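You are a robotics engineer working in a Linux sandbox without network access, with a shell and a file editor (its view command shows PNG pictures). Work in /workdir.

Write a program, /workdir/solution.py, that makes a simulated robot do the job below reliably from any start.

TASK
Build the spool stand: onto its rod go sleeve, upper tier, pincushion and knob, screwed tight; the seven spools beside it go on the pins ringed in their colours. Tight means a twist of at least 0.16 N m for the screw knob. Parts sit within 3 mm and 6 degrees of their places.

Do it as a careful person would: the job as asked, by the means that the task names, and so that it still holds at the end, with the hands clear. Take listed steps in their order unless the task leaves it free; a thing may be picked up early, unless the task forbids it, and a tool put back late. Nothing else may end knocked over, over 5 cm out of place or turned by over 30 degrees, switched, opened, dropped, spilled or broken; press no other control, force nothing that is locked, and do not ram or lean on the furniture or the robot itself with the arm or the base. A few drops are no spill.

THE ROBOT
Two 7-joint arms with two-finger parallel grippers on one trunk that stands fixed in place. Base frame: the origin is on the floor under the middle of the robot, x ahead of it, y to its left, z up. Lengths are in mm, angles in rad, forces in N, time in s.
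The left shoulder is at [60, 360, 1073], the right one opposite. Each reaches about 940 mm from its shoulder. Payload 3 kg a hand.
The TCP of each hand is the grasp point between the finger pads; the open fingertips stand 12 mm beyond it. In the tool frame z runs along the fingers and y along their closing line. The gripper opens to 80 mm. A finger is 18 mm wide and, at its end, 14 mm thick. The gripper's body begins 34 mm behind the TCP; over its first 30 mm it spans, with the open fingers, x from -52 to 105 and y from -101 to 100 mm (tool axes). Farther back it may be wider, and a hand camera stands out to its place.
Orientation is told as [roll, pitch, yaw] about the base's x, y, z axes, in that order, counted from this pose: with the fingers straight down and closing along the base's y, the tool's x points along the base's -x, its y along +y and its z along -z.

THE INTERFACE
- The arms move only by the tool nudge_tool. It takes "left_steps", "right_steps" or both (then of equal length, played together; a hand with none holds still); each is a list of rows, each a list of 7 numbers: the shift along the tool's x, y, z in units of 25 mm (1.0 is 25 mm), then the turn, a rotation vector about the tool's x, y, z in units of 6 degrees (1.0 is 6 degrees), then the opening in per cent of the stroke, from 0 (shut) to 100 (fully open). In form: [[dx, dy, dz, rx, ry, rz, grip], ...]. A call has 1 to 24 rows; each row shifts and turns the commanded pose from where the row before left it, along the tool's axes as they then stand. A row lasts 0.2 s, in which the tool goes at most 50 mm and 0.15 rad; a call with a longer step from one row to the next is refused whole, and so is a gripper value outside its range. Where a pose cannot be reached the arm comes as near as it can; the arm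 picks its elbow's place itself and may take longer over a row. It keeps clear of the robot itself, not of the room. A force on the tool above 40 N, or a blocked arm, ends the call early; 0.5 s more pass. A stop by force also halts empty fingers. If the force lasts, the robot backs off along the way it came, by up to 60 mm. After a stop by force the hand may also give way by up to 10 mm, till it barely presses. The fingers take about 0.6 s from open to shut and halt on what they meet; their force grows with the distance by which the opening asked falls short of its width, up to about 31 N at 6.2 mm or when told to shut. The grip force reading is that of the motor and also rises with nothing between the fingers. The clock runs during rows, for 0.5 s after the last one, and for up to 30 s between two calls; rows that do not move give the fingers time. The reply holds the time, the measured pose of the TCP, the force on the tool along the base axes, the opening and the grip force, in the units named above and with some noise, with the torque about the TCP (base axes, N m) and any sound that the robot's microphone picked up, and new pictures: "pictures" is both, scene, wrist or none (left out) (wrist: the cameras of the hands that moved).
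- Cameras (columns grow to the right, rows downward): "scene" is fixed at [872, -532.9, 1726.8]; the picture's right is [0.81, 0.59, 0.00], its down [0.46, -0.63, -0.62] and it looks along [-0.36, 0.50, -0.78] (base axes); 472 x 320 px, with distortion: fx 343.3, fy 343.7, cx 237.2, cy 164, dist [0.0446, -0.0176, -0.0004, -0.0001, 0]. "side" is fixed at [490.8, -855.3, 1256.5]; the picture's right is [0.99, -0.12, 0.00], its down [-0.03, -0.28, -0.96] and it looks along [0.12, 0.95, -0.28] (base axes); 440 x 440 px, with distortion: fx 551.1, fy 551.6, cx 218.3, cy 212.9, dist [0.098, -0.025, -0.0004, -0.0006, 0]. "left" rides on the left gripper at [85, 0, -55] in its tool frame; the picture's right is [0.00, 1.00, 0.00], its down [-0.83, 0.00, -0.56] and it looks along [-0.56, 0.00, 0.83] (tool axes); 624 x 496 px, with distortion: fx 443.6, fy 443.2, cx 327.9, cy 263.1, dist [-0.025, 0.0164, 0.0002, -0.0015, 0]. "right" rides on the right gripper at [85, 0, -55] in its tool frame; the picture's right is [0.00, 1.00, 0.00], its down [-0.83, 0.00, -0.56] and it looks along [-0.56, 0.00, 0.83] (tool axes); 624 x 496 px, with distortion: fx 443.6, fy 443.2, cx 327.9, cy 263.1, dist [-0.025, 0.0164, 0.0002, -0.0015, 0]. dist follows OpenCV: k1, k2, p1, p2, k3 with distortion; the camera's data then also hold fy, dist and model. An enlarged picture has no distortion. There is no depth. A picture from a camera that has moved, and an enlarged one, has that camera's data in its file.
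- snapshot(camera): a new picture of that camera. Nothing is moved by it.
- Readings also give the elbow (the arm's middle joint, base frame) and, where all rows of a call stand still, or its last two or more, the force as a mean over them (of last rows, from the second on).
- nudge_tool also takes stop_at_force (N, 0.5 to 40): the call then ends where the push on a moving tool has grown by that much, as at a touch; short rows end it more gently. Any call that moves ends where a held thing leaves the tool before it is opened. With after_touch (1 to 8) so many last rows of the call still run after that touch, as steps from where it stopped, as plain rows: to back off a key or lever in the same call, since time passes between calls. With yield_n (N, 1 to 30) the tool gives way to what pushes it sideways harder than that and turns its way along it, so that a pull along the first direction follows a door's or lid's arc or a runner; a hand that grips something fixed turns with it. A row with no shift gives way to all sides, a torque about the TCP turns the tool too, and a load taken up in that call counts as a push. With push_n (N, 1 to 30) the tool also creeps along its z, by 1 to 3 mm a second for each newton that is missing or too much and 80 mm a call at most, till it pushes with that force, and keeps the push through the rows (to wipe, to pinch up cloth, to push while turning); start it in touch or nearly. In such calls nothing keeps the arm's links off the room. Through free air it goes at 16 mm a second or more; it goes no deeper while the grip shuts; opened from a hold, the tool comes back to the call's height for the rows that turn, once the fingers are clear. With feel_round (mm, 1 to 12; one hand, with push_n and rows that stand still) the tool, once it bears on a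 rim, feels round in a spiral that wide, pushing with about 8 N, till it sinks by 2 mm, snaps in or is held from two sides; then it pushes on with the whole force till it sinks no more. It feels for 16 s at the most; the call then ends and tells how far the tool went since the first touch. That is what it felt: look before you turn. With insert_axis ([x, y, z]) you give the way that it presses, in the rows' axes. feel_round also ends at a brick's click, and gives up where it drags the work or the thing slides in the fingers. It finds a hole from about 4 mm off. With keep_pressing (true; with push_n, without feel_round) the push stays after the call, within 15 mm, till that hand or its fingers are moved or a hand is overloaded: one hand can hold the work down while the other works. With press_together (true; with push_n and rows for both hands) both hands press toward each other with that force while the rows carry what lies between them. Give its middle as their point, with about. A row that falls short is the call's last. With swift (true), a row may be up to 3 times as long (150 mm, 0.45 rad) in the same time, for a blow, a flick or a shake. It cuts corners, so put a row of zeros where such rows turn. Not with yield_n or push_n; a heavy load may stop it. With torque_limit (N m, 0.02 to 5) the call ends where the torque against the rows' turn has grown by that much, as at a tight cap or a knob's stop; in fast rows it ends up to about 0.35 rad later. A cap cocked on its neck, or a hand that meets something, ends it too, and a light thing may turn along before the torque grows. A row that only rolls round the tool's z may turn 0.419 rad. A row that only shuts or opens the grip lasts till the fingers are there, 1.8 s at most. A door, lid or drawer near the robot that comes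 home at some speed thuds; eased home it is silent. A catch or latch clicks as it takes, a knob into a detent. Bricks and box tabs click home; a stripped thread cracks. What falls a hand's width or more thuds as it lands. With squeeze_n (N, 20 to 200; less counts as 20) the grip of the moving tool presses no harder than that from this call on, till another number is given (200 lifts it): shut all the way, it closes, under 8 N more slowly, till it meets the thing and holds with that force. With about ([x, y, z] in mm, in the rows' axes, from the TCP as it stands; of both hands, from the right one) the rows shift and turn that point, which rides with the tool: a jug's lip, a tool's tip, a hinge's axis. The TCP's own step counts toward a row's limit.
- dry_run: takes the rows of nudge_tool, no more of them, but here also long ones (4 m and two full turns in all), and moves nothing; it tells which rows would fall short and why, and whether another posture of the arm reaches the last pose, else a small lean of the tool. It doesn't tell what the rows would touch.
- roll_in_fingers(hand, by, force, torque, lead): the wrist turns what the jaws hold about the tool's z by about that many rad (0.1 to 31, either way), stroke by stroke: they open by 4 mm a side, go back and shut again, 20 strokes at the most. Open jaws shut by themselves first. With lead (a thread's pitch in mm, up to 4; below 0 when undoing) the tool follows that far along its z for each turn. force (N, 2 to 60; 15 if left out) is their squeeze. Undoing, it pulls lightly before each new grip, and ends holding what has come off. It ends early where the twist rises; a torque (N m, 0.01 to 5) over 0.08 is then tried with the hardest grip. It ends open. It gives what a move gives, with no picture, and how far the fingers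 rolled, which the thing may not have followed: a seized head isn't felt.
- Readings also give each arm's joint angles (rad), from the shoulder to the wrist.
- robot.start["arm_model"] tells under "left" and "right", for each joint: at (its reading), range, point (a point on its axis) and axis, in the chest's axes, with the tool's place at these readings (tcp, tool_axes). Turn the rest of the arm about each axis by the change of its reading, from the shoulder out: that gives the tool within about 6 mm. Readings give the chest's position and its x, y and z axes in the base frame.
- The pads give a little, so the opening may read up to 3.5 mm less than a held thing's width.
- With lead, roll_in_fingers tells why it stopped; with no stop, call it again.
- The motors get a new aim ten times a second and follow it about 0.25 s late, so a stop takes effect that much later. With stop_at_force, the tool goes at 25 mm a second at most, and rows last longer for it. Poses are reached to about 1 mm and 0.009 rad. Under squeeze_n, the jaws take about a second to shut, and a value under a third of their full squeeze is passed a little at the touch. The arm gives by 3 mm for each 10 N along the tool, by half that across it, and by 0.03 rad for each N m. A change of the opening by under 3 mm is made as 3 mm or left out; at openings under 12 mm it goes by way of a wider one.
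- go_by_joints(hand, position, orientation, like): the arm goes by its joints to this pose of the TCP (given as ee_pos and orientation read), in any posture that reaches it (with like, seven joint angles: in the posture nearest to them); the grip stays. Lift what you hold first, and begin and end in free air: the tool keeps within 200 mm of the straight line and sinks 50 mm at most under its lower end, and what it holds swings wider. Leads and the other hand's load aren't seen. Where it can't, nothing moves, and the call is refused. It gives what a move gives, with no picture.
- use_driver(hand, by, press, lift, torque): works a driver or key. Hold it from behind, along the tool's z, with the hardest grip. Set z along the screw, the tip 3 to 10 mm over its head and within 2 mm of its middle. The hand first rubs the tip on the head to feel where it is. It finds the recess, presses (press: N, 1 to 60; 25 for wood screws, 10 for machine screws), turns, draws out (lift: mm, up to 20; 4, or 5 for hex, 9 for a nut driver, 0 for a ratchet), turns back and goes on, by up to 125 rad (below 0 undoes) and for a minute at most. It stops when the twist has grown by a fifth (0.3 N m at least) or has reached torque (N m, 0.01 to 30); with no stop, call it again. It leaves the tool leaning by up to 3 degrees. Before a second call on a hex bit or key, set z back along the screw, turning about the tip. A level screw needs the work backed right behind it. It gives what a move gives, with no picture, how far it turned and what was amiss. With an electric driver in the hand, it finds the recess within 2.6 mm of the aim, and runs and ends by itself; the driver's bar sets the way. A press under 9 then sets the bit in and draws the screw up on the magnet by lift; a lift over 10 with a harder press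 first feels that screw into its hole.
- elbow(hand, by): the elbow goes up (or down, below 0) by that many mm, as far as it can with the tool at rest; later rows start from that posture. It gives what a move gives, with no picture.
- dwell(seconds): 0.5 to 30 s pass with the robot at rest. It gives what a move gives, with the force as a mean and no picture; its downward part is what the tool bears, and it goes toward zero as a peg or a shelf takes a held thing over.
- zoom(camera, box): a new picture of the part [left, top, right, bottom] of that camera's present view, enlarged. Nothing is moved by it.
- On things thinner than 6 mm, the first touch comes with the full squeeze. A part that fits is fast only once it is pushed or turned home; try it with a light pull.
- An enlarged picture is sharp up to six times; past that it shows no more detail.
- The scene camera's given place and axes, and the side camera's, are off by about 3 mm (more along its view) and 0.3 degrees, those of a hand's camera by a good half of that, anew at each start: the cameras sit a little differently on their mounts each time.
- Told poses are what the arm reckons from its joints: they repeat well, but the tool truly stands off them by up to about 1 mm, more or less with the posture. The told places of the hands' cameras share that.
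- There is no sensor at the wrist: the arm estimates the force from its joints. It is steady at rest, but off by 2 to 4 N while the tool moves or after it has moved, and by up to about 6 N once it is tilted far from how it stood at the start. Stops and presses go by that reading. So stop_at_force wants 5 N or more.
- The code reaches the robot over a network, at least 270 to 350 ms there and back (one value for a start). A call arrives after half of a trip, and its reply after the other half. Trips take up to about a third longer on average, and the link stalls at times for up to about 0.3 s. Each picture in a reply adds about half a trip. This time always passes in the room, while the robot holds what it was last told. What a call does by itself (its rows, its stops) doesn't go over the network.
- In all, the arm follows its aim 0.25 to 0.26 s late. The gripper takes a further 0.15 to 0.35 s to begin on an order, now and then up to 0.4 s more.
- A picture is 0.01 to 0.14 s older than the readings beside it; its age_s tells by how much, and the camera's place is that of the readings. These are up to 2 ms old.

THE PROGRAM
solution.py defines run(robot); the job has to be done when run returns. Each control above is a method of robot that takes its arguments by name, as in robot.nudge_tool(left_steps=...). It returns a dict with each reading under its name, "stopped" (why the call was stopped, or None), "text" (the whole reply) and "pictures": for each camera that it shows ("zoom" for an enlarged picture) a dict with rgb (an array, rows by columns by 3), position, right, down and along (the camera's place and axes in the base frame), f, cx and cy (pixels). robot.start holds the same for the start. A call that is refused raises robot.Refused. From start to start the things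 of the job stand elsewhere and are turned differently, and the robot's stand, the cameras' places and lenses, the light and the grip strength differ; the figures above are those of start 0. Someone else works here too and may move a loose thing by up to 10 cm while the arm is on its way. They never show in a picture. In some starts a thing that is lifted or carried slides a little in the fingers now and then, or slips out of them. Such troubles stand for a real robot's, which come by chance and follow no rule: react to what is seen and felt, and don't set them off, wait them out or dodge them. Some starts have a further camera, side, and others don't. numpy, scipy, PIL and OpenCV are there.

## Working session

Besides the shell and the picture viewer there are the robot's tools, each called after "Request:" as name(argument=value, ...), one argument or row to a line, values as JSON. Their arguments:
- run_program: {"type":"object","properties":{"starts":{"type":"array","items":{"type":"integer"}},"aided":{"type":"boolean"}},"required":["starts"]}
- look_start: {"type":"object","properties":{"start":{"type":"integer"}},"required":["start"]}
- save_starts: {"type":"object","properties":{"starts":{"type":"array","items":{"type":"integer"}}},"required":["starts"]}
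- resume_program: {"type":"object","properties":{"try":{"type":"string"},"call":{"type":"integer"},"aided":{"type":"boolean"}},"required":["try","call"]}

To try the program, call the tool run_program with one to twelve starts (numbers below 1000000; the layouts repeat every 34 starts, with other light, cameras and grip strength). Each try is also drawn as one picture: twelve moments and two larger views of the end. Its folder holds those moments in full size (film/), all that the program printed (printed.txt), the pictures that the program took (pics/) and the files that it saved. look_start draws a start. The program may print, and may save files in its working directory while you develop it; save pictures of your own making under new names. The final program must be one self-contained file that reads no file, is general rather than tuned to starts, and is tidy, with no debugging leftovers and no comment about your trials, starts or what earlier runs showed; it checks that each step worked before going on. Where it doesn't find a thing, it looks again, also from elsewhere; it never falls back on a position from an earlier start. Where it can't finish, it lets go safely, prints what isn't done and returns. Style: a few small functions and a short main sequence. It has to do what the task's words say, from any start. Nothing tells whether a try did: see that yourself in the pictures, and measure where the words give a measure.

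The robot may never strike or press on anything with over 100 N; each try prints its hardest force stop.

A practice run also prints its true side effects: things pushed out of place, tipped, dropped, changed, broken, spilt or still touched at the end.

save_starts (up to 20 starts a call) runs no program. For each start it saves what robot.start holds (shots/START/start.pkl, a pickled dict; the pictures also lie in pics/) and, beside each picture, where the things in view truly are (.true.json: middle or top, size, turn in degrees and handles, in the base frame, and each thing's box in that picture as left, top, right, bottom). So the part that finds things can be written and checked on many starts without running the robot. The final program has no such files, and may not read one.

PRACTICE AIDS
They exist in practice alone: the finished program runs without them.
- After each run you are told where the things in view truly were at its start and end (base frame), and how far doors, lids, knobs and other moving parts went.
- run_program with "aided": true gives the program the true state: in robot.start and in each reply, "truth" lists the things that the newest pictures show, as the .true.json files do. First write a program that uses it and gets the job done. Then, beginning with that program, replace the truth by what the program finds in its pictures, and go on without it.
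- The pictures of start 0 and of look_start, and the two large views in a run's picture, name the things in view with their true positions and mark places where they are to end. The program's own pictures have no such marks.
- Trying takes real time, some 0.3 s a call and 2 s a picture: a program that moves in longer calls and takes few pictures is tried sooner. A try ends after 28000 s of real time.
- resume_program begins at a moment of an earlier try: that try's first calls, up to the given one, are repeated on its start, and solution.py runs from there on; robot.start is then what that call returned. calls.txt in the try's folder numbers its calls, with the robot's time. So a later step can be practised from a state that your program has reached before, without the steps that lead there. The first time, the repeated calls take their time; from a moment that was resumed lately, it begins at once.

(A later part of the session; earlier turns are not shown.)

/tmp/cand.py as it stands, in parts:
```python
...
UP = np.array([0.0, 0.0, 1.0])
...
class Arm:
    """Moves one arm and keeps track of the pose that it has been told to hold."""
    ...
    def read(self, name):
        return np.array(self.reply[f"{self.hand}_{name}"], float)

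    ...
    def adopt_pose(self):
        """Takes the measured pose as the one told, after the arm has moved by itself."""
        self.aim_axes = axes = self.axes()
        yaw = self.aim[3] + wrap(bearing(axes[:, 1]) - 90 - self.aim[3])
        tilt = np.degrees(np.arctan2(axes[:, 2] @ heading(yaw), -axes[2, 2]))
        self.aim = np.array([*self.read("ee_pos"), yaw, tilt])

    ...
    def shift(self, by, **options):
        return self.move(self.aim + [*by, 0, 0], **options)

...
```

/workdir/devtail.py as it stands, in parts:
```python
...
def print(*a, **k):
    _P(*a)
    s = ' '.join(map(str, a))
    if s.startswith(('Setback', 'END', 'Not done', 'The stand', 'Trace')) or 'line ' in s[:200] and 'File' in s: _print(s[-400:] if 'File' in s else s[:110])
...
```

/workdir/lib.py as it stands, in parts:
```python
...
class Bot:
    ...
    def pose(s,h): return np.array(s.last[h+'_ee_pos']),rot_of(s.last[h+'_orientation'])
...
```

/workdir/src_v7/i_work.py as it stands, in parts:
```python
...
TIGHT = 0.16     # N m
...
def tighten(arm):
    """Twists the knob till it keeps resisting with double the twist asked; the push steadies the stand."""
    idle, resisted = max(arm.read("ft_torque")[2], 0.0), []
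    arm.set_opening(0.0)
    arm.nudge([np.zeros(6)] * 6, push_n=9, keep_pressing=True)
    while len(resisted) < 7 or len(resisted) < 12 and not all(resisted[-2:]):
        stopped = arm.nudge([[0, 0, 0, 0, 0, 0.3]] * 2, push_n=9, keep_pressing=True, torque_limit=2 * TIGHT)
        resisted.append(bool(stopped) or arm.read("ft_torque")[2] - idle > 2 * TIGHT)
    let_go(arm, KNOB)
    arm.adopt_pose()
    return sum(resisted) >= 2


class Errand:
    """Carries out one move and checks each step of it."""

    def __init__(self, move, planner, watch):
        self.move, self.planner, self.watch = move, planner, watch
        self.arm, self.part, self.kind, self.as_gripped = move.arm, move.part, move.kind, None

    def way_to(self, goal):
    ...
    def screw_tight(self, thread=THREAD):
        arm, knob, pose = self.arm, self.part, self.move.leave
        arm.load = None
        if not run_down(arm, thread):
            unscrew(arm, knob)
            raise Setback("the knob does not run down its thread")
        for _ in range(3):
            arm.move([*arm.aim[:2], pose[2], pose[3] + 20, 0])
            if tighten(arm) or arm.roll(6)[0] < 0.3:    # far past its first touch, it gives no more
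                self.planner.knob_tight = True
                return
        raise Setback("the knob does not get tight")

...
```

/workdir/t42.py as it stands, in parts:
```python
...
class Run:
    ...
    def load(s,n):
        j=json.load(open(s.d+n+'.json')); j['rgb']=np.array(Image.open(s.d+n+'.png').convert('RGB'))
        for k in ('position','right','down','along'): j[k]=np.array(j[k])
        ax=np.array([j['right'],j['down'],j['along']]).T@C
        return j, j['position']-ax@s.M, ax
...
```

```bash
cd /workdir && python - <<'EOF'
import glob,pickle,collections,re
C=collections.Counter()
for f in sorted(glob.glob('runs/*/all.pkl')):
    for n,name,k,r in pickle.load(open(f,'rb')):
        C[re.sub(r'left|right','*',re.sub(r'[\d.]+','#',r.get('stopped') or ''))[:230]]+=1
for k,v in C.most_common(): print(v,k)
EOF
python - <<'EOF'
def sub(f,a,b):
    s=open(f).read(); assert s.count(a)==1,(f,a,s.count(a)); open(f,'w').write(s.replace(a,b))
f='src/i_work.py'
sub(f,'''    return sum(resisted) >= 2

''','''    return sum(resisted) >= 2


def gives_no_more(arm, height):
    """Grips the knob anew at this height, clear of the cushion; True if its twist ends a further turn at once."""
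    arm.shift((height - arm.aim[2]) * UP)
    rolled, stopped = arm.roll(6)
    return rolled < 0.3 and stopped and "twist" in arm.reply["stopped"]

''')
sub(f,'''            if tighten(arm) or arm.roll(6)[0] < 0.3:    # far past its first touch, it gives no more
''','''            if tighten(arm) or gives_no_more(arm, pose[2]):
''')
sub(f,'''        resisted.append(bool(stopped) or arm.read("ft_torque")[2] - idle > 2 * TIGHT)
''','''        resisted.append("torque grew" in (stopped or "") or arm.read("ft_torque")[2] - idle > 2 * TIGHT)
''')
EOF
cat src/*.py > /tmp/cand.py && python -m py_compile /tmp/cand.py && awk 'length>120' /tmp/cand.py | wc -l; diff final_031.py /tmp/cand.py
python - <<'EOF'
# offline check of the new helper on logged replies
import pickle,sys,copy,numpy as np
sys.path.insert(0,'/tmp'); import cand as S
A=pickle.load(open('runs/026_start221/all.pkl','rb')); R={a[0]:a[3] for a in A}
start=pickle.load(open('shots/0/start.pkl','rb'))
class Robot:
    Refused=RuntimeError
    def __init__(s,roll): s.start=start; s.roll=roll
    def nudge_tool(s,**k):
        print('  rows',np.round(k['right_steps'],2).tolist()); r=copy.deepcopy(R[466]); r['right_ee_pos']=[668.5,-56.3,1086.4]; return r
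    def roll_in_fingers(s,**k): return s.roll
for name,roll in [('twist',R[467]),('force',{**R[467],'stopped':'stopped: force on the tool above 40 N'}),('free',{**R[467],'stopped':None,'fingers rolled':6.0})]:
    arm=S.Arm(Robot(roll),'right'); arm.reply=R[466]; arm.opening=39.; arm.adopt_pose()
    print(name,S.gives_no_more(arm,1086.5))
EOF
```

```text
32723 
1025 stopped in row # (* hand): the force on the tool changed by as much as was asked; the commanded pose now lies on the row's line, as far along as the tool got
75 the twist at the wrist rose to the torque asked for
50 stopped in row # (* hand): the torque grew by the amount asked; the commanded pose is now the measured one
33 stopped in row # (* hand): the held thing * the tool; the commanded pose is now the measured one
21 stopped in row # (* hand): it sank and bears again, or is held from two sides; the commanded pose is now the measured one
2 stopped in row # (* hand): the force on the tool passed its limit at # N (the readings are from after the stop); the commanded pose is now the measured one
1 it has come off its thread and is still held
0
1597c1597
<         resisted.append(bool(stopped) or arm.read("ft_torque")[2] - idle > 2 * TIGHT)
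---
>         resisted.append("torque grew" in (stopped or "") or arm.read("ft_torque")[2] - idle > 2 * TIGHT)
1602a1603,1609
> def gives_no_more(arm, height):
>     """Grips the knob anew at this height, clear of the cushion; True if its twist ends a further turn at once."""
>     arm.shift((height - arm.aim[2]) * UP)
>     rolled, stopped = arm.roll(6)
>     return rolled < 0.3 and stopped and "twist" in arm.reply["stopped"]
> 
> 
1731c1738
<             if tighten(arm) or arm.roll(6)[0] < 0.3:    # far past its first touch, it gives no more
---
>             if tighten(arm) or gives_no_more(arm, pose[2]):
  rows [[-0.0, 0.0, -0.16, 0.03, -0.0, -0.0, 48.75]]
twist True
  rows [[-0.0, 0.0, -0.16, 0.03, -0.0, -0.0, 48.75]]
force False
  rows [[-0.0, 0.0, -0.16, 0.03, -0.0, -0.0, 48.75]]
free False
```

```bash
cd /workdir && cat src/*.py > solution.py && cp solution.py final_032.py && python -m py_compile solution.py
```

```text
(no output)
```

Request:
run_program(
  starts=[311,313,323,327,319,334,316,315,328,335,307,330],
)

```text
start 311: the program ran to its end; ended at 1078 s after 391 calls; force stops 0; side effects: none; picture: runs/032_start311/film.png
truly, at the start (base frame, mm): spool stand base middle [777.0, -75.0, 996.0], turned 178.0 degrees; brass sleeve middle [663.0, -85.0, 937.0], turned 171.0 degrees; upper tier middle [623.0, -224.0, 940.0], turned 2.0 degrees; pincushion middle [745.0, -249.0, 921.0], turned 114.0 degrees; red cotton spool middle [635.0, 11.0, 932.0], turned 12.0 degrees; blue cotton spool middle [807.0, 35.0, 932.0], turned 32.0 degrees; yellow cotton spool middle [629.0, 256.0, 932.0], turned -96.0 degrees; white cotton spool middle [756.0, 101.0, 932.0], turned -116.0 degrees; green cotton spool middle [812.0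, 160.0, 932.0], turned 159.0 degrees; orange cotton spool middle [574.0, -10.0, 932.0], turned 11.0 degrees; purple cotton spool middle [654.0, 74.0, 932.0], turned 70.0 degrees; screw knob middle [602.0, -127.0, 919.0], turned 48.0 degrees; bobbin winder crank middle [825.0, 280.0, 961.0], turned to 0.0 degrees (shut 0.0, open 360.0)
truly, at the end (base frame, mm): spool stand base middle [739.0, -90.0, 996.0], turned -164.0 degrees; brass sleeve middle [739.0, -89.0, 961.0], turned 170.0 degrees; upper tier middle [738.0, -90.0, 1018.0], turned -37.0 degrees; pincushion middle [739.0, -89.0, 1059.0], turned 110.0 degrees; red cotton spool middle [717.0, -131.0, 956.0], turned 11.0 degrees; blue cotton spool middle [780.0, -113.0, 956.0], turned 164.0 degrees; yellow cotton spool middle [762.0, -49.0, 956.0], turned -49.0 degrees; white cotton spool middle [697.0, -67.0, 956.0], turned -123.0 degrees; green cotton spool middle [761.0, -59.0, 1018.0], turned 57.0 degrees; orange cotton spool middle [701.0, -85.0, 1018.0], turned 7.0 degrees; purple cotton spool middle [753.0, -125.0, 1018.0], turned 21.0 degrees; screw knob middle [739.0, -90.0, 1080.0], turned 44.0 degrees
truly, parts that move: bobbin winder crank turns from 0 (shut) to 360 (open) degrees: 0 at the start, 0 to 0 on the way, 0 at the end; vacuum pump knob slides from 0 (shut) to 42 (open) mm: -0 at the start, -0 to -0 on the way, -0 at the end; vacuum treat jar lid turns from 0 (shut) to 100 (open) degrees: -0 at the start, -0 to -0 on the way, -0 at the end; winder bobbin cup turns from 0 (shut) to 360 (open) degrees: 0 at the start, 0 to 0 on the way, 0 at the end; vacuum release button slides from 0 (shut) to 3 (open) mm: -0 at the start, -0 to -0 on the way, -0 at the end; tester contact slides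 from 0 (shut) to 22 (open) mm: -0 at the start, -0 to -0 on the way, -0 at the end
The stand is built and its knob is tight.

start 313: the program ran to its end; ended at 1080 s after 404 calls; force stops 0; side effects: none; picture: runs/032_start313/film.png
truly, at the start (base frame, mm): spool stand base middle [663.0, 26.0, 996.0], turned -160.0 degrees; brass sleeve middle [768.0, -256.0, 937.0], turned -161.0 degrees; upper tier middle [715.0, -135.0, 940.0], turned -90.0 degrees; pincushion middle [598.0, -142.0, 921.0], turned 179.0 degrees; red cotton spool middle [566.0, 148.0, 932.0], turned 173.0 degrees; blue cotton spool middle [672.0, 152.0, 932.0], turned -92.0 degrees; yellow cotton spool middle [606.0, 343.0, 932.0], turned -85.0 degrees; white cotton spool middle [743.0, 183.0, 932.0], turned 153.0 degrees; green cotton spool middle [576.0, 395.0, 932.0], turned 89.0 degrees; orange cotton spool middle [591.0, 235.0, 932.0], turned -15.0 degrees; purple cotton spool middle [678.0, 230.0, 932.0], turned 7.0 degrees; screw knob middle [645.0, -251.0, 919.0], turned -160.0 degrees; tester contact middle [860.0, -166.0, 943.0], slid to -0.0 (shut 0.0, open 22.0); thread reel middle [870.0, -280.0, 936.0], turned -90.0 degrees; cell tester middle [880.0, -130.0, 926.0], turned -90.0 degrees; press stud middle [865.0, -325.0, 918.0], turned -90.0 degrees
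truly, at the end (base frame, mm): spool stand base middle [664.0, 26.0, 996.0], turned -160.0 degrees; brass sleeve middle [663.0, 26.0, 961.0], turned -147.0 degrees; upper tier middle [664.0, 25.0, 1018.0], turned -151.0 degrees; pincushion middle [664.0, 25.0, 1059.0], turned 179.0 degrees; red cotton spool middle [644.0, -17.0, 956.0], turned -172.0 degrees; blue cotton spool middle [706.0, 5.0, 956.0], turned -117.0 degrees; yellow cotton spool middle [684.0, 68.0, 956.0], turned -85.0 degrees; white cotton spool middle [622.0, 46.0, 956.0], turned -50.0 degrees; green cotton spool middle [682.0, -8.0, 1018.0], turned 88.0 degrees; orange cotton spool middle [683.0, 58.0, 1018.0], turned 37.0 degrees; purple cotton spool middle [626.0, 26.0, 1018.0], turned 6.0 degrees; screw knob middle [664.0, 26.0, 1080.0], turned -160.0 degrees
truly, parts that move: tester contact slides from 0 (shut) to 22 (open) mm: -0 at the start, -0 to -0 on the way, -0 at the end; bobbin winder crank turns from 0 (shut) to 360 (open) degrees: 0 at the start, 0 to 0 on the way, 0 at the end; vacuum pump knob slides from 0 (shut) to 42 (open) mm: -0 at the start, -0 to -0 on the way, -0 at the end; vacuum treat jar lid turns from 0 (shut) to 100 (open) degrees: -0 at the start, -0 to -0 on the way, -0 at the end; vacuum release button slides from 0 (shut) to 3 (open) mm: -0 at the start, -0 to -0 on the way, -0 at the end; stud press lever turns from 0 (shut) to 42 (open) degrees: -0 at the start, -0 to -0 on the way, -0 at the end; winder bobbin cup turns from 0 (shut) to 360 (open) degrees: 0 at the start, 0 to 0 on the way, 0 at the end; thread drawer slides from 0 (shut) to 361 (open) mm: 0 at the start, 0 to 0 on the way, 0 at the end
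Setback: stopped in row 5 (left hand): the held thing left the tool; the commanded pose is now the measured one
The stand is built and its knob is tight.

start 323: the program ran to its end; ended at 1210 s after 446 calls; force stops 0; side effects: none; picture: runs/032_start323/film.png
truly, at the start (base frame, mm): spool stand base middle [667.0, -53.0, 996.0], turned -83.0 degrees; brass sleeve middle [791.0, -367.0, 937.0], turned -62.0 degrees; upper tier middle [734.0, -210.0, 940.0], turned -87.0 degrees; pincushion middle [673.0, -429.0, 921.0], turned 75.0 degrees; red cotton spool middle [601.0, 117.0, 932.0], turned 148.0 degrees; blue cotton spool middle [783.0, 17.0, 932.0], turned 142.0 degrees; yellow cotton spool middle [553.0, 240.0, 932.0], turned -140.0 degrees; white cotton spool middle [781.0, 138.0, 932.0], turned -175.0 degrees; green cotton spool middle [724.0, 252.0, 932.0], turned 162.0 degrees; orange cotton spool middle [551.0, 27.0, 932.0], turned -62.0 degrees; purple cotton spool middle [673.0, 148.0, 932.0], turned -178.0 degrees; screw knob middle [595.0, -200.0, 919.0], turned 113.0 degrees; vacuum pump knob middle [920.0, 30.0, 1103.0], slid to -0.0 (shut 0.0, open 42.0); bobbin winder crank middle [825.0, 280.0, 961.0], turned to 0.0 degrees (shut 0.0, open 360.0); tester contact middle [860.0, -266.0, 943.0], slid to -0.0 (shut 0.0, open 22.0); thread reel middle [870.0, -380.0, 936.0], turned -90.0 degrees
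truly, at the end (base frame, mm): spool stand base middle [667.0, -53.0, 996.0], turned -92.0 degrees; brass sleeve middle [667.0, -53.0, 961.0], turned -48.0 degrees; upper tier middle [667.0, -53.0, 1018.0], turned -161.0 degrees; pincushion middle [667.0, -52.0, 1059.0], turned 68.0 degrees; red cotton spool middle [699.0, -86.0, 956.0], turned -127.0 degrees; blue cotton spool middle [702.0, -20.0, 956.0], turned 52.0 degrees; yellow cotton spool middle [634.0, -18.0, 956.0], turned -178.0 degrees; white cotton spool middle [633.0, -84.0, 956.0], turned 179.0 degrees; green cotton spool middle [680.0, -88.0, 1018.0], turned -154.0 degrees; orange cotton spool middle [692.0, -23.0, 1018.0], turned -19.0 degrees; purple cotton spool middle [630.0, -45.0, 1018.0], turned -55.0 degrees; screw knob middle [667.0, -53.0, 1080.0], turned 97.0 degrees
truly, parts that move: vacuum pump knob slides from 0 (shut) to 42 (open) mm: -0 at the start, -0 to -0 on the way, -0 at the end; bobbin winder crank turns from 0 (shut) to 360 (open) degrees: 0 at the start, 0 to 0 on the way, 0 at the end; tester contact slides from 0 (shut) to 22 (open) mm: -0 at the start, -0 to -0 on the way, -0 at the end; winder bobbin cup turns from 0 (shut) to 360 (open) degrees: 0 at the start, 0 to 0 on the way, 0 at the end; vacuum treat jar lid turns from 0 (shut) to 100 (open) degrees: -0 at the start, -0 to -0 on the way, -0 at the end; vacuum release button slides from 0 (shut) to 3 (open) mm: -0 at the start, -0 to -0 on the way, -0 at the end; thread drawer slides from 0 (shut) to 361 (open) mm: 0 at the start, 0 to 0 on the way, 0 at the end; button drawer slides from 0 (shut) to 361 (open) mm: 0 at the start, 0 to 0 on the way, 0 at the end
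Setback: stopped in row 5 (left hand): the held thing left the tool; the commanded pose is now the measured one
Setback: stopped in row 4 (left hand): the held thing left the tool; the commanded pose is now the measured one
The stand is built and its knob is tight.

start 327: the program ran to its end; ended at 1106 s after 420 calls; force stops 0; side effects: none; picture: runs/032_start327/film.png
truly, at the start (base frame, mm): spool stand base middle [504.0, 408.0, 996.0], turned 125.0 degrees; brass sleeve middle [409.0, 476.0, 937.0], turned 25.0 degrees; upper tier middle [639.0, 313.0, 940.0], turned -48.0 degrees; pincushion middle [698.0, 171.0, 921.0], turned 5.0 degrees; red cotton spool middle [383.0, 513.0, 932.0], turned 144.0 degrees; blue cotton spool middle [575.0, 593.0, 932.0], turned 53.0 degrees; yellow cotton spool middle [304.0, 528.0, 932.0], turned -64.0 degrees; white cotton spool middle [512.0, 579.0, 932.0], turned 57.0 degrees; green cotton spool middle [252.0, 691.0, 932.0], turned -55.0 degrees; orange cotton spool middle [339.0, 468.0, 932.0], turned 83.0 degrees; purple cotton spool middle [407.0, 611.0, 932.0], turned -67.0 degrees; screw knob middle [713.0, 395.0, 919.0], turned -21.0 degrees; vacuum pump knob middle [629.0, 672.0, 1103.0], slid to -0.0 (shut 0.0, open 42.0); vacuum treat jar lid middle [628.0, 671.0, 1035.0], turned to -0.0 degrees (shut 0.0, open 100.0); vacuum release button middle [656.0, 645.0, 1035.0], slid to -0.0 (shut 0.0, open 3.0); bobbin winder crank middle [385.0, 781.0, 961.0], turned to 0.0 degrees (shut 0.0, open 360.0)
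truly, at the end (base frame, mm): spool stand base middle [504.0, 408.0, 996.0], turned 124.0 degrees; brass sleeve middle [504.0, 407.0, 961.0], turned 29.0 degrees; upper tier middle [504.0, 407.0, 1018.0], turned -109.0 degrees; pincushion middle [504.0, 407.0, 1059.0], turned 4.0 degrees; red cotton spool middle [458.0, 416.0, 956.0], turned -14.0 degrees; blue cotton spool middle [495.0, 361.0, 956.0], turned 97.0 degrees; yellow cotton spool middle [550.0, 399.0, 956.0], turned -147.0 degrees; white cotton spool middle [513.0, 453.0, 956.0], turned 19.0 degrees; green cotton spool middle [540.0, 395.0, 1018.0], turned -55.0 degrees; orange cotton spool middle [497.0, 444.0, 1019.0], turned 148.0 degrees; purple cotton spool middle [476.0, 382.0, 1018.0], turned -67.0 degrees; screw knob middle [504.0, 408.0, 1080.0], turned -29.0 degrees
truly, parts that move: vacuum pump knob slides from 0 (shut) to 42 (open) mm: -0 at the start, -0 to -0 on the way, -0 at the end; vacuum treat jar lid turns from 0 (shut) to 100 (open) degrees: -0 at the start, -0 to -0 on the way, -0 at the end; vacuum release button slides from 0 (shut) to 3 (open) mm: -0 at the start, -0 to -0 on the way, -0 at the end; bobbin winder crank turns from 0 (shut) to 360 (open) degrees: 0 at the start, 0 to 0 on the way, 0 at the end; winder bobbin cup turns from 0 (shut) to 360 (open) degrees: 0 at the start, 0 to 0 on the way, 0 at the end; tester contact slides from 0 (shut) to 22 (open) mm: -0 at the start, -0 to -0 on the way, -0 at the end; thread drawer slides from 0 (shut) to 361 (open) mm: 0 at the start, 0 to 0 on the way, 0 at the end
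Setback: the yellow spool is not where it was
The stand is built and its knob is tight.

start 319: the program ran to its end; ended at 947 s after 350 calls; force stops 0; side effects: none; picture: runs/032_start319/film.png
truly, at the start (base frame, mm): spool stand base middle [712.0, -193.0, 996.0], turned 83.0 degrees; brass sleeve middle [653.0, -345.0, 937.0], turned -83.0 degrees; upper tier middle [703.0, -458.0, 940.0], turned 42.0 degrees; pincushion middle [572.0, -193.0, 921.0], turned 111.0 degrees; red cotton spool middle [569.0, 14.0, 932.0], turned 154.0 degrees; blue cotton spool middle [727.0, -83.0, 932.0], turned -179.0 degrees; yellow cotton spool middle [577.0, 153.0, 932.0], turned -144.0 degrees; white cotton spool middle [767.0, 38.0, 932.0], turned 81.0 degrees; green cotton spool middle [686.0, 154.0, 932.0], turned -64.0 degrees; orange cotton spool middle [668.0, -44.0, 932.0], turned -165.0 degrees; purple cotton spool middle [695.0, 24.0, 932.0], turned -83.0 degrees; screw knob middle [574.0, -264.0, 919.0], turned 40.0 degrees; bobbin winder crank middle [825.0, 180.0, 961.0], turned to 0.0 degrees (shut 0.0, open 360.0)
truly, at the end (base frame, mm): spool stand base middle [713.0, -193.0, 996.0], turned 81.0 degrees; brass sleeve middle [713.0, -193.0, 961.0], turned -51.0 degrees; upper tier middle [713.0, -193.0, 1018.0], turned 67.0 degrees; pincushion middle [713.0, -193.0, 1059.0], turned 109.0 degrees; red cotton spool middle [685.0, -155.0, 956.0], turned 129.0 degrees; blue cotton spool middle [675.0, -221.0, 956.0], turned 112.0 degrees; yellow cotton spool middle [740.0, -230.0, 956.0], turned -116.0 degrees; white cotton spool middle [750.0, -165.0, 956.0], turned -10.0 degrees; green cotton spool middle [678.0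, -179.0, 1018.0], turned -66.0 degrees; orange cotton spool middle [717.0, -231.0, 1018.0], turned 162.0 degrees; purple cotton spool middle [743.0, -170.0, 1018.0], turned -48.0 degrees; screw knob middle [713.0, -193.0, 1080.0], turned 39.0 degrees
truly, parts that move: bobbin winder crank turns from 0 (shut) to 360 (open) degrees: 0 at the start, 0 to 0 on the way, 0 at the end; winder bobbin cup turns from 0 (shut) to 360 (open) degrees: 0 at the start, 0 to 0 on the way, 0 at the end; vacuum pump knob slides from 0 (shut) to 42 (open) mm: -0 at the start, -0 to -0 on the way, -0 at the end; vacuum treat jar lid turns from 0 (shut) to 100 (open) degrees: -0 at the start, -0 to -0 on the way, -0 at the end; vacuum release button slides from 0 (shut) to 3 (open) mm: -0 at the start, -0 to -0 on the way, -0 at the end; tester contact slides from 0 (shut) to 22 (open) mm: -0 at the start, -0 to -0 on the way, -0 at the end; thread drawer slides from 0 (shut) to 361 (open) mm: 0 at the start, 0 to 0 on the way, 0 at the end
The stand is built and its knob is tight.

start 334: the program ran to its end; ended at 1020 s after 377 calls; force stops 0; side effects: none; picture: runs/032_start334/film.png
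truly, at the start (base frame, mm): spool stand base middle [690.0, -120.0, 996.0], turned -90.0 degrees; brass sleeve middle [586.0, -160.0, 937.0], turned -53.0 degrees; upper tier middle [723.0, -296.0, 940.0], turned -132.0 degrees; pincushion middle [760.0, -449.0, 921.0], turned 112.0 degrees; red cotton spool middle [574.0, -30.0, 932.0], turned 10.0 degrees; blue cotton spool middle [795.0, -68.0, 932.0], turned -116.0 degrees; yellow cotton spool middle [685.0, 49.0, 932.0], turned 147.0 degrees; white cotton spool middle [807.0, 55.0, 932.0], turned 41.0 degrees; green cotton spool middle [670.0, 148.0, 932.0], turned -10.0 degrees; orange cotton spool middle [582.0, -102.0, 932.0], turned -137.0 degrees; purple cotton spool middle [615.0, 76.0, 932.0], turned 125.0 degrees; screw knob middle [816.0, -135.0, 919.0], turned -136.0 degrees
truly, at the end (base frame, mm): spool stand base middle [690.0, -120.0, 996.0], turned -88.0 degrees; brass sleeve middle [690.0, -120.0, 961.0], turned -44.0 degrees; upper tier middle [690.0, -120.0, 1018.0], turned -152.0 degrees; pincushion middle [690.0, -121.0, 1059.0], turned 113.0 degrees; red cotton spool middle [724.0, -152.0, 956.0], turned 101.0 degrees; blue cotton spool middle [722.0, -85.0, 956.0], turned 163.0 degrees; yellow cotton spool middle [656.0, -88.0, 956.0], turned 128.0 degrees; white cotton spool middle [658.0, -154.0, 956.0], turned 66.0 degrees; green cotton spool middle [708.0, -154.0, 1018.0], turned 89.0 degrees; orange cotton spool middle [710.0, -89.0, 1018.0], turned 151.0 degrees; purple cotton spool middle [652.0, -120.0, 1018.0], turned 127.0 degrees; screw knob middle [690.0, -120.0, 1080.0], turned -131.0 degrees
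truly, parts that move: bobbin winder crank turns from 0 (shut) to 360 (open) degrees: 0 at the start, 0 to 0 on the way, 0 at the end; vacuum pump knob slides from 0 (shut) to 42 (open) mm: -0 at the start, -0 to -0 on the way, -0 at the end; winder bobbin cup turns from 0 (shut) to 360 (open) degrees: 0 at the start, 0 to 0 on the way, 0 at the end; vacuum treat jar lid turns from 0 (shut) to 100 (open) degrees: -0 at the start, -0 to -0 on the way, -0 at the end; vacuum release button slides from 0 (shut) to 3 (open) mm: -0 at the start, -0 to -0 on the way, -0 at the end; tester contact slides from 0 (shut) to 22 (open) mm: -0 at the start, -0 to -0 on the way, -0 at the end; thread drawer slides from 0 (shut) to 361 (open) mm: 0 at the start, 0 to 0 on the way, 0 at the end
The stand is built and its knob is tight.

start 316: the program ran to its end; ended at 972 s after 351 calls; force stops 0; side effects: none; picture: runs/032_start316/film.png
truly, at the start (base frame, mm): spool stand base middle [707.0, 38.0, 996.0], turned -85.0 degrees; brass sleeve middle [603.0, 37.0, 937.0], turned 180.0 degrees; upper tier middle [649.0, -139.0, 940.0], turned -109.0 degrees; pincushion middle [667.0, -266.0, 921.0], turned 69.0 degrees; red cotton spool middle [652.0, 262.0, 932.0], turned -90.0 degrees; blue cotton spool middle [823.0, 135.0, 932.0], turned 49.0 degrees; yellow cotton spool middle [579.0, 291.0, 932.0], turned 83.0 degrees; white cotton spool middle [922.0, 233.0, 932.0], turned 117.0 degrees; green cotton spool middle [682.0, 352.0, 932.0], turned -64.0 degrees; orange cotton spool middle [638.0, 150.0, 932.0], turned -136.0 degrees; purple cotton spool middle [796.0, 258.0, 932.0], turned -167.0 degrees; screw knob middle [562.0, 90.0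, 919.0], turned 84.0 degrees; tester contact middle [860.0, -166.0, 943.0], slid to -0.0 (shut 0.0, open 22.0); thread reel middle [870.0, -280.0, 936.0], turned -90.0 degrees; cell tester middle [880.0, -130.0, 926.0], turned -90.0 degrees; bobbin winder crank middle [825.0, 380.0, 961.0], turned to 0.0 degrees (shut 0.0, open 360.0)
truly, at the end (base frame, mm): spool stand base middle [707.0, 37.0, 996.0], turned -90.0 degrees; brass sleeve middle [708.0, 38.0, 961.0], turned -169.0 degrees; upper tier middle [707.0, 37.0, 1018.0], turned -152.0 degrees; pincushion middle [708.0, 38.0, 1059.0], turned 65.0 degrees; red cotton spool middle [740.0, 4.0, 956.0], turned -56.0 degrees; blue cotton spool middle [740.0, 70.0, 956.0], turned -6.0 degrees; yellow cotton spool middle [674.0, 71.0, 956.0], turned 49.0 degrees; white cotton spool middle [674.0, 5.0, 956.0], turned 149.0 degrees; green cotton spool middle [726.0, 4.0, 1018.0], turned -68.0 degrees; orange cotton spool middle [727.0, 69.0, 1018.0], turned -65.0 degrees; purple cotton spool middle [670.0, 38.0, 1018.0], turned -172.0 degrees; screw knob middle [707.0, 37.0, 1080.0], turned 79.0 degrees
truly, parts that move: tester contact slides from 0 (shut) to 22 (open) mm: -0 at the start, -0 to -0 on the way, -0 at the end; bobbin winder crank turns from 0 (shut) to 360 (open) degrees: 0 at the start, 0 to 0 on the way, 0 at the end; vacuum pump knob slides from 0 (shut) to 42 (open) mm: -0 at the start, -0 to -0 on the way, -0 at the end; vacuum treat jar lid turns from 0 (shut) to 100 (open) degrees: -0 at the start, -0 to -0 on the way, -0 at the end; winder bobbin cup turns from 0 (shut) to 360 (open) degrees: 0 at the start, 0 to 0 on the way, 0 at the end; vacuum release button slides from 0 (shut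) to 3 (open) mm: -0 at the start, -0 to -0 on the way, -0 at the end; stud press lever turns from 0 (shut) to 42 (open) degrees: -0 at the start, -0 to -0 on the way, -0 at the end; thread drawer slides from 0 (shut) to 361 (open) mm: 0 at the start, 0 to 0 on the way, 0 at the end
The stand is built and its knob is tight.

start 315: the program ran to its end; ended at 1173 s after 427 calls; force stops 0; side effects: none; picture: runs/032_start315/film.png
truly, at the start (base frame, mm): spool stand base middle [803.0, -115.0, 996.0], turned -160.0 degrees; brass sleeve middle [633.0, -423.0, 937.0], turned -48.0 degrees; upper tier middle [791.0, -308.0, 940.0], turned 91.0 degrees; pincushion middle [639.0, -232.0, 921.0], turned 91.0 degrees; red cotton spool middle [642.0, -8.0, 932.0], turned 89.0 degrees; blue cotton spool middle [711.0, 6.0, 932.0], turned -179.0 degrees; yellow cotton spool middle [639.0, 175.0, 932.0], turned 163.0 degrees; white cotton spool middle [830.0, 61.0, 932.0], turned 177.0 degrees; green cotton spool middle [677.0, 106.0, 932.0], turned -132.0 degrees; orange cotton spool middle [632.0, -68.0, 932.0], turned 2.0 degrees; purple cotton spool middle [740.0, 86.0, 932.0], turned 169.0 degrees; screw knob middle [669.0, -348.0, 919.0], turned 44.0 degrees; bobbin winder crank middle [875.0, 230.0, 961.0], turned to 0.0 degrees (shut 0.0, open 360.0); winder bobbin cup middle [945.0, 195.0, 958.0], turned to 0.0 degrees (shut 0.0, open 360.0); vacuum pump knob middle [970.0, -20.0, 1103.0], slid to -0.0 (shut 0.0, open 42.0); vacuum treat jar lid middle [968.0, -20.0, 1035.0], turned to -0.0 degrees (shut 0.0, open 100.0)
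truly, at the end (base frame, mm): spool stand base middle [758.0, -129.0, 996.0], turned -154.0 degrees; brass sleeve middle [758.0, -129.0, 961.0], turned -47.0 degrees; upper tier middle [758.0, -129.0, 1018.0], turned 81.0 degrees; pincushion middle [758.0, -129.0, 1059.0], turned 90.0 degrees; red cotton spool middle [743.0, -173.0, 956.0], turned 74.0 degrees; blue cotton spool middle [802.0, -144.0, 956.0], turned -68.0 degrees; yellow cotton spool middle [773.0, -85.0, 956.0], turned 102.0 degrees; white cotton spool middle [714.0, -114.0, 956.0], turned 161.0 degrees; green cotton spool middle [720.0, -123.0, 1018.0], turned -133.0 degrees; orange cotton spool middle [772.0, -164.0, 1018.0], turned -14.0 degrees; purple cotton spool middle [781.0, -100.0, 1018.0], turned -157.0 degrees; screw knob middle [758.0, -129.0, 1080.0], turned 44.0 degrees
truly, parts that move: bobbin winder crank turns from 0 (shut) to 360 (open) degrees: 0 at the start, 0 to 0 on the way, 0 at the end; winder bobbin cup turns from 0 (shut) to 360 (open) degrees: 0 at the start, 0 to 0 on the way, 0 at the end; vacuum pump knob slides from 0 (shut) to 42 (open) mm: -0 at the start, -0 to -0 on the way, -0 at the end; vacuum treat jar lid turns from 0 (shut) to 100 (open) degrees: -0 at the start, -0 to -0 on the way, -0 at the end; vacuum release button slides from 0 (shut) to 3 (open) mm: -0 at the start, -0 to -0 on the way, -0 at the end; tester contact slides from 0 (shut) to 22 (open) mm: -0 at the start, -0 to -0 on the way, -0 at the end; thread drawer slides from 0 (shut) to 361 (open) mm: 0 at the start, 0 to 0 on the way, 0 at the end
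Setback: something is under the base
The stand is built and its knob is tight.

start 328: the program ran to its end; ended at 1035 s after 380 calls; force stops 0; side effects: none; picture: runs/032_start328/film.png
truly, at the start (base frame, mm): spool stand base middle [780.0, -133.0, 996.0], turned -171.0 degrees; brass sleeve middle [676.0, -331.0, 937.0], turned -91.0 degrees; upper tier middle [765.0, -285.0, 940.0], turned -90.0 degrees; pincushion middle [639.0, -161.0, 921.0], turned -3.0 degrees; red cotton spool middle [645.0, 56.0, 932.0], turned 88.0 degrees; blue cotton spool middle [642.0, -86.0, 932.0], turned 171.0 degrees; yellow cotton spool middle [619.0, 188.0, 932.0], turned -108.0 degrees; white cotton spool middle [740.0, 10.0, 932.0], turned 20.0 degrees; green cotton spool middle [878.0, 114.0, 932.0], turned -85.0 degrees; orange cotton spool middle [680.0, -14.0, 932.0], turned 179.0 degrees; purple cotton spool middle [769.0, 94.0, 932.0], turned 173.0 degrees; screw knob middle [770.0, -433.0, 919.0], turned -2.0 degrees; bobbin winder crank middle [875.0, 230.0, 961.0], turned to 0.0 degrees (shut 0.0, open 360.0); tester contact middle [910.0, -316.0, 943.0], slid to -0.0 (shut 0.0, open 22.0); winder bobbin cup middle [945.0, 195.0, 958.0], turned to 0.0 degrees (shut 0.0, open 360.0); thread reel middle [920.0, -430.0, 936.0], turned -90.0 degrees
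truly, at the end (base frame, mm): spool stand base middle [780.0, -133.0, 996.0], turned -173.0 degrees; brass sleeve middle [780.0, -133.0, 961.0], turned -90.0 degrees; upper tier middle [780.0, -133.0, 1018.0], turned -157.0 degrees; pincushion middle [779.0, -133.0, 1059.0], turned -4.0 degrees; red cotton spool middle [751.0, -170.0, 956.0], turned 92.0 degrees; blue cotton spool middle [817.0, -161.0, 956.0], turned -92.0 degrees; yellow cotton spool middle [808.0, -96.0, 956.0], turned -116.0 degrees; white cotton spool middle [743.0, -105.0, 956.0], turned 18.0 degrees; green cotton spool middle [794.0, -167.0, 1018.0], turned -105.0 degrees; orange cotton spool middle [803.0, -102.0, 1018.0], turned -129.0 degrees; purple cotton spool middle [741.0, -128.0, 1018.0], turned 173.0 degrees; screw knob middle [780.0, -133.0, 1080.0], turned -38.0 degrees
truly, parts that move: bobbin winder crank turns from 0 (shut) to 360 (open) degrees: 0 at the start, 0 to 0 on the way, 0 at the end; tester contact slides from 0 (shut) to 22 (open) mm: -0 at the start, -0 to -0 on the way, -0 at the end; winder bobbin cup turns from 0 (shut) to 360 (open) degrees: 0 at the start, 0 to 0 on the way, 0 at the end; vacuum pump knob slides from 0 (shut) to 42 (open) mm: -0 at the start, -0 to -0 on the way, -0 at the end; vacuum treat jar lid turns from 0 (shut) to 100 (open) degrees: -0 at the start, -0 to -0 on the way, -0 at the end; vacuum release button slides from 0 (shut) to 3 (open) mm: -0 at the start, -0 to -0 on the way, -0 at the end; thread drawer slides from 0 (shut) to 361 (open) mm: 0 at the start, 0 to 0 on the way, 0 at the end; button drawer slides from 0 (shut) to 361 (open) mm: 0 at the start, 0 to 0 on the way, 0 at the end
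The stand is built and its knob is tight.

start 335: the program ran to its end; ended at 1432 s after 511 calls; force stops 0; side effects: none; picture: runs/032_start335/film.png
truly, at the start (base frame, mm): spool stand base middle [753.0, 29.0, 996.0], turned -91.0 degrees; brass sleeve middle [657.0, -38.0, 937.0], turned 74.0 degrees; upper tier middle [735.0, -243.0, 940.0], turned -112.0 degrees; pincushion middle [615.0, 39.0, 921.0], turned -144.0 degrees; red cotton spool middle [684.0, 194.0, 932.0], turned 55.0 degrees; blue cotton spool middle [693.0, 137.0, 932.0], turned 120.0 degrees; yellow cotton spool middle [752.0, 251.0, 932.0], turned 52.0 degrees; white cotton spool middle [764.0, 160.0, 932.0], turned -159.0 degrees; green cotton spool middle [818.0, 241.0, 932.0], turned -125.0 degrees; orange cotton spool middle [600.0, 158.0, 932.0], turned 23.0 degrees; purple cotton spool middle [676.0, 277.0, 932.0], turned -58.0 degrees; screw knob middle [886.0, -34.0, 919.0], turned -60.0 degrees; tester contact middle [910.0, -166.0, 943.0], slid to -0.0 (shut 0.0, open 22.0); cell tester middle [930.0, -130.0, 926.0], turned -90.0 degrees; thread reel middle [920.0, -280.0, 936.0], turned -90.0 degrees; vacuum release button middle [970.0, 92.0, 1035.0], slid to -0.0 (shut 0.0, open 3.0)
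truly, at the end (base frame, mm): spool stand base middle [713.0, 46.0, 996.0], turned -93.0 degrees; brass sleeve middle [713.0, 46.0, 961.0], turned 33.0 degrees; upper tier middle [713.0, 46.0, 1018.0], turned -144.0 degrees; pincushion middle [713.0, 46.0, 1059.0], turned -137.0 degrees; red cotton spool middle [744.0, 11.0, 956.0], turned 145.0 degrees; blue cotton spool middle [747.0, 77.0, 956.0], turned 122.0 degrees; yellow cotton spool middle [682.0, 81.0, 956.0], turned 52.0 degrees; white cotton spool middle [678.0, 15.0, 956.0], turned -77.0 degrees; green cotton spool middle [736.0, 15.0, 1018.0], turned -124.0 degrees; orange cotton spool middle [728.0, 80.0, 1018.0], turned 83.0 degrees; purple cotton spool middle [676.0, 42.0, 1018.0], turned -58.0 degrees; screw knob middle [713.0, 46.0, 1080.0], turned -83.0 degrees
truly, parts that move: tester contact slides from 0 (shut) to 22 (open) mm: -0 at the start, -0 to -0 on the way, -0 at the end; vacuum release button slides from 0 (shut) to 3 (open) mm: -0 at the start, -0 to -0 on the way, -0 at the end; vacuum pump knob slides from 0 (shut) to 42 (open) mm: -0 at the start, -0 to -0 on the way, -0 at the end; bobbin winder crank turns from 0 (shut) to 360 (open) degrees: 0 at the start, 0 to 0 on the way, 0 at the end; vacuum treat jar lid turns from 0 (shut) to 100 (open) degrees: -0 at the start, -0 to -0 on the way, -0 at the end; thread drawer slides from 0 (shut) to 361 (open) mm: 0 at the start, 0 to 0 on the way, 0 at the end; winder bobbin cup turns from 0 (shut) to 360 (open) degrees: 0 at the start, 0 to 0 on the way, 0 at the end; button drawer slides from 0 (shut) to 361 (open) mm: 0 at the start, 0 to 0 on the way, 0 at the end
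Setback: the sleeve does not go onto its seat
Setback: stopped in row 5 (left hand): the held thing left the tool; the commanded pose is now the measured one
The stand is built and its knob is tight.

start 307: the program ran to its end; ended at 1250 s after 469 calls; force stops 1, the hardest at 40 N; side effects: none; picture: runs/032_start307/film.png
truly, at the start (base frame, mm): spool stand base middle [690.0, -70.0, 996.0], turned -90.0 degrees; brass sleeve middle [821.0, -28.0, 937.0], turned -167.0 degrees; upper tier middle [755.0, -243.0, 940.0], turned -86.0 degrees; pincushion middle [589.0, -214.0, 921.0], turned 168.0 degrees; red cotton spool middle [599.0, 85.0, 932.0], turned 2.0 degrees; blue cotton spool middle [738.0, 40.0, 932.0], turned -107.0 degrees; yellow cotton spool middle [563.0, 182.0, 932.0], turned 67.0 degrees; white cotton spool middle [775.0, 135.0, 932.0], turned -43.0 degrees; green cotton spool middle [772.0, 219.0, 932.0], turned 153.0 degrees; orange cotton spool middle [583.0, -129.0, 932.0], turned 135.0 degrees; purple cotton spool middle [713.0, 112.0, 932.0], turned -124.0 degrees; screw knob middle [643.0, -392.0, 919.0], turned 80.0 degrees; vacuum pump knob middle [920.0, 30.0, 1103.0], slid to -0.0 (shut 0.0, open 42.0); bobbin winder crank middle [825.0, 280.0, 961.0], turned to 0.0 degrees (shut 0.0, open 360.0); vacuum treat jar lid middle [918.0, 30.0, 1035.0], turned to -0.0 degrees (shut 0.0, open 100.0); vacuum release button middle [920.0, -8.0, 1035.0], slid to -0.0 (shut 0.0, open 3.0)
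truly, at the end (base frame, mm): spool stand base middle [690.0, -71.0, 996.0], turned -91.0 degrees; brass sleeve middle [690.0, -70.0, 961.0], turned -156.0 degrees; upper tier middle [689.0, -70.0, 1018.0], turned -47.0 degrees; pincushion middle [689.0, -71.0, 1059.0], turned 165.0 degrees; red cotton spool middle [722.0, -105.0, 956.0], turned 66.0 degrees; blue cotton spool middle [723.0, -38.0, 956.0], turned -125.0 degrees; yellow cotton spool middle [657.0, -38.0, 956.0], turned 46.0 degrees; white cotton spool middle [656.0, -104.0, 956.0], turned -42.0 degrees; green cotton spool middle [717.0, -44.0, 1018.0], turned 41.0 degrees; orange cotton spool middle [652.0, -59.0, 1018.0], turned 136.0 degrees; purple cotton spool middle [698.0, -108.0, 1018.0], turned -33.0 degrees; screw knob middle [690.0, -71.0, 1080.0], turned 73.0 degrees
truly, parts that move: vacuum pump knob slides from 0 (shut) to 42 (open) mm: -0 at the start, -0 to -0 on the way, -0 at the end; bobbin winder crank turns from 0 (shut) to 360 (open) degrees: 0 at the start, 0 to 0 on the way, 0 at the end; vacuum treat jar lid turns from 0 (shut) to 100 (open) degrees: -0 at the start, -0 to -0 on the way, -0 at the end; vacuum release button slides from 0 (shut) to 3 (open) mm: -0 at the start, -0 to -0 on the way, -0 at the end; winder bobbin cup turns from 0 (shut) to 360 (open) degrees: 0 at the start, 0 to 0 on the way, 0 at the end; tester contact slides from 0 (shut) to 22 (open) mm: -0 at the start, -0 to -0 on the way, -0 at the end; thread drawer slides from 0 (shut) to 361 (open) mm: 0 at the start, 0 to 0 on the way, 0 at the end
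Setback: stopped in row 3 (right hand): the held thing left the tool; the commanded pose is now the measured one
Setback: the fingers missed the tier
The stand is built and its knob is tight.

start 330: the program ran to its end; ended at 1065 s after 395 calls; force stops 0; side effects: none; picture: runs/032_start330/film.png
truly, at the start (base frame, mm): spool stand base middle [764.0, 14.0, 996.0], turned 96.0 degrees; brass sleeve middle [583.0, -115.0, 937.0], turned -143.0 degrees; upper tier middle [726.0, -184.0, 940.0], turned -114.0 degrees; pincushion middle [642.0, -58.0, 921.0], turned 97.0 degrees; red cotton spool middle [589.0, 197.0, 932.0], turned -60.0 degrees; blue cotton spool middle [625.0, 24.0, 932.0], turned -12.0 degrees; yellow cotton spool middle [665.0, 361.0, 932.0], turned -34.0 degrees; white cotton spool middle [775.0, 255.0, 932.0], turned 117.0 degrees; green cotton spool middle [705.0, 210.0, 932.0], turned -138.0 degrees; orange cotton spool middle [566.0, 28.0, 932.0], turned -179.0 degrees; purple cotton spool middle [719.0, 129.0, 932.0], turned -65.0 degrees; screw knob middle [602.0, -294.0, 919.0], turned 70.0 degrees; bobbin winder crank middle [825.0, 330.0, 961.0], turned to 0.0 degrees (shut 0.0, open 360.0); winder bobbin cup middle [895.0, 295.0, 958.0], turned to 0.0 degrees (shut 0.0, open 360.0); vacuum pump knob middle [920.0, 80.0, 1103.0], slid to -0.0 (shut 0.0, open 42.0); tester contact middle [860.0, -216.0, 943.0], slid to -0.0 (shut 0.0, open 22.0)
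truly, at the end (base frame, mm): spool stand base middle [726.0, 34.0, 996.0], turned 85.0 degrees; brass sleeve middle [726.0, 34.0, 961.0], turned -147.0 degrees; upper tier middle [726.0, 34.0, 1018.0], turned -153.0 degrees; pincushion middle [726.0, 34.0, 1059.0], turned 85.0 degrees; red cotton spool middle [696.0, 70.0, 956.0], turned -88.0 degrees; blue cotton spool middle [690.0, 4.0, 956.0], turned -16.0 degrees; yellow cotton spool middle [756.0, -2.0, 956.0], turned -65.0 degrees; white cotton spool middle [762.0, 64.0, 956.0], turned 52.0 degrees; green cotton spool middle [743.0, 0.0, 1018.0], turned -53.0 degrees; orange cotton spool middle [747.0, 65.0, 1018.0], turned -132.0 degrees; purple cotton spool middle [689.0, 37.0, 1018.0], turned -4.0 degrees; screw knob middle [726.0, 34.0, 1080.0], turned 59.0 degrees
truly, parts that move: bobbin winder crank turns from 0 (shut) to 360 (open) degrees: 0 at the start, 0 to 0 on the way, 0 at the end; winder bobbin cup turns from 0 (shut) to 360 (open) degrees: 0 at the start, 0 to 0 on the way, 0 at the end; vacuum pump knob slides from 0 (shut) to 42 (open) mm: -0 at the start, -0 to -0 on the way, -0 at the end; tester contact slides from 0 (shut) to 22 (open) mm: -0 at the start, -0 to -0 on the way, -0 at the end; vacuum treat jar lid turns from 0 (shut) to 100 (open) degrees: -0 at the start, -0 to -0 on the way, -0 at the end; vacuum release button slides from 0 (shut) to 3 (open) mm: -0 at the start, -0 to -0 on the way, -0 at the end; thread drawer slides from 0 (shut) to 361 (open) mm: 0 at the start, 0 to 0 on the way, 0 at the end
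The stand is built and its knob is tight.
```

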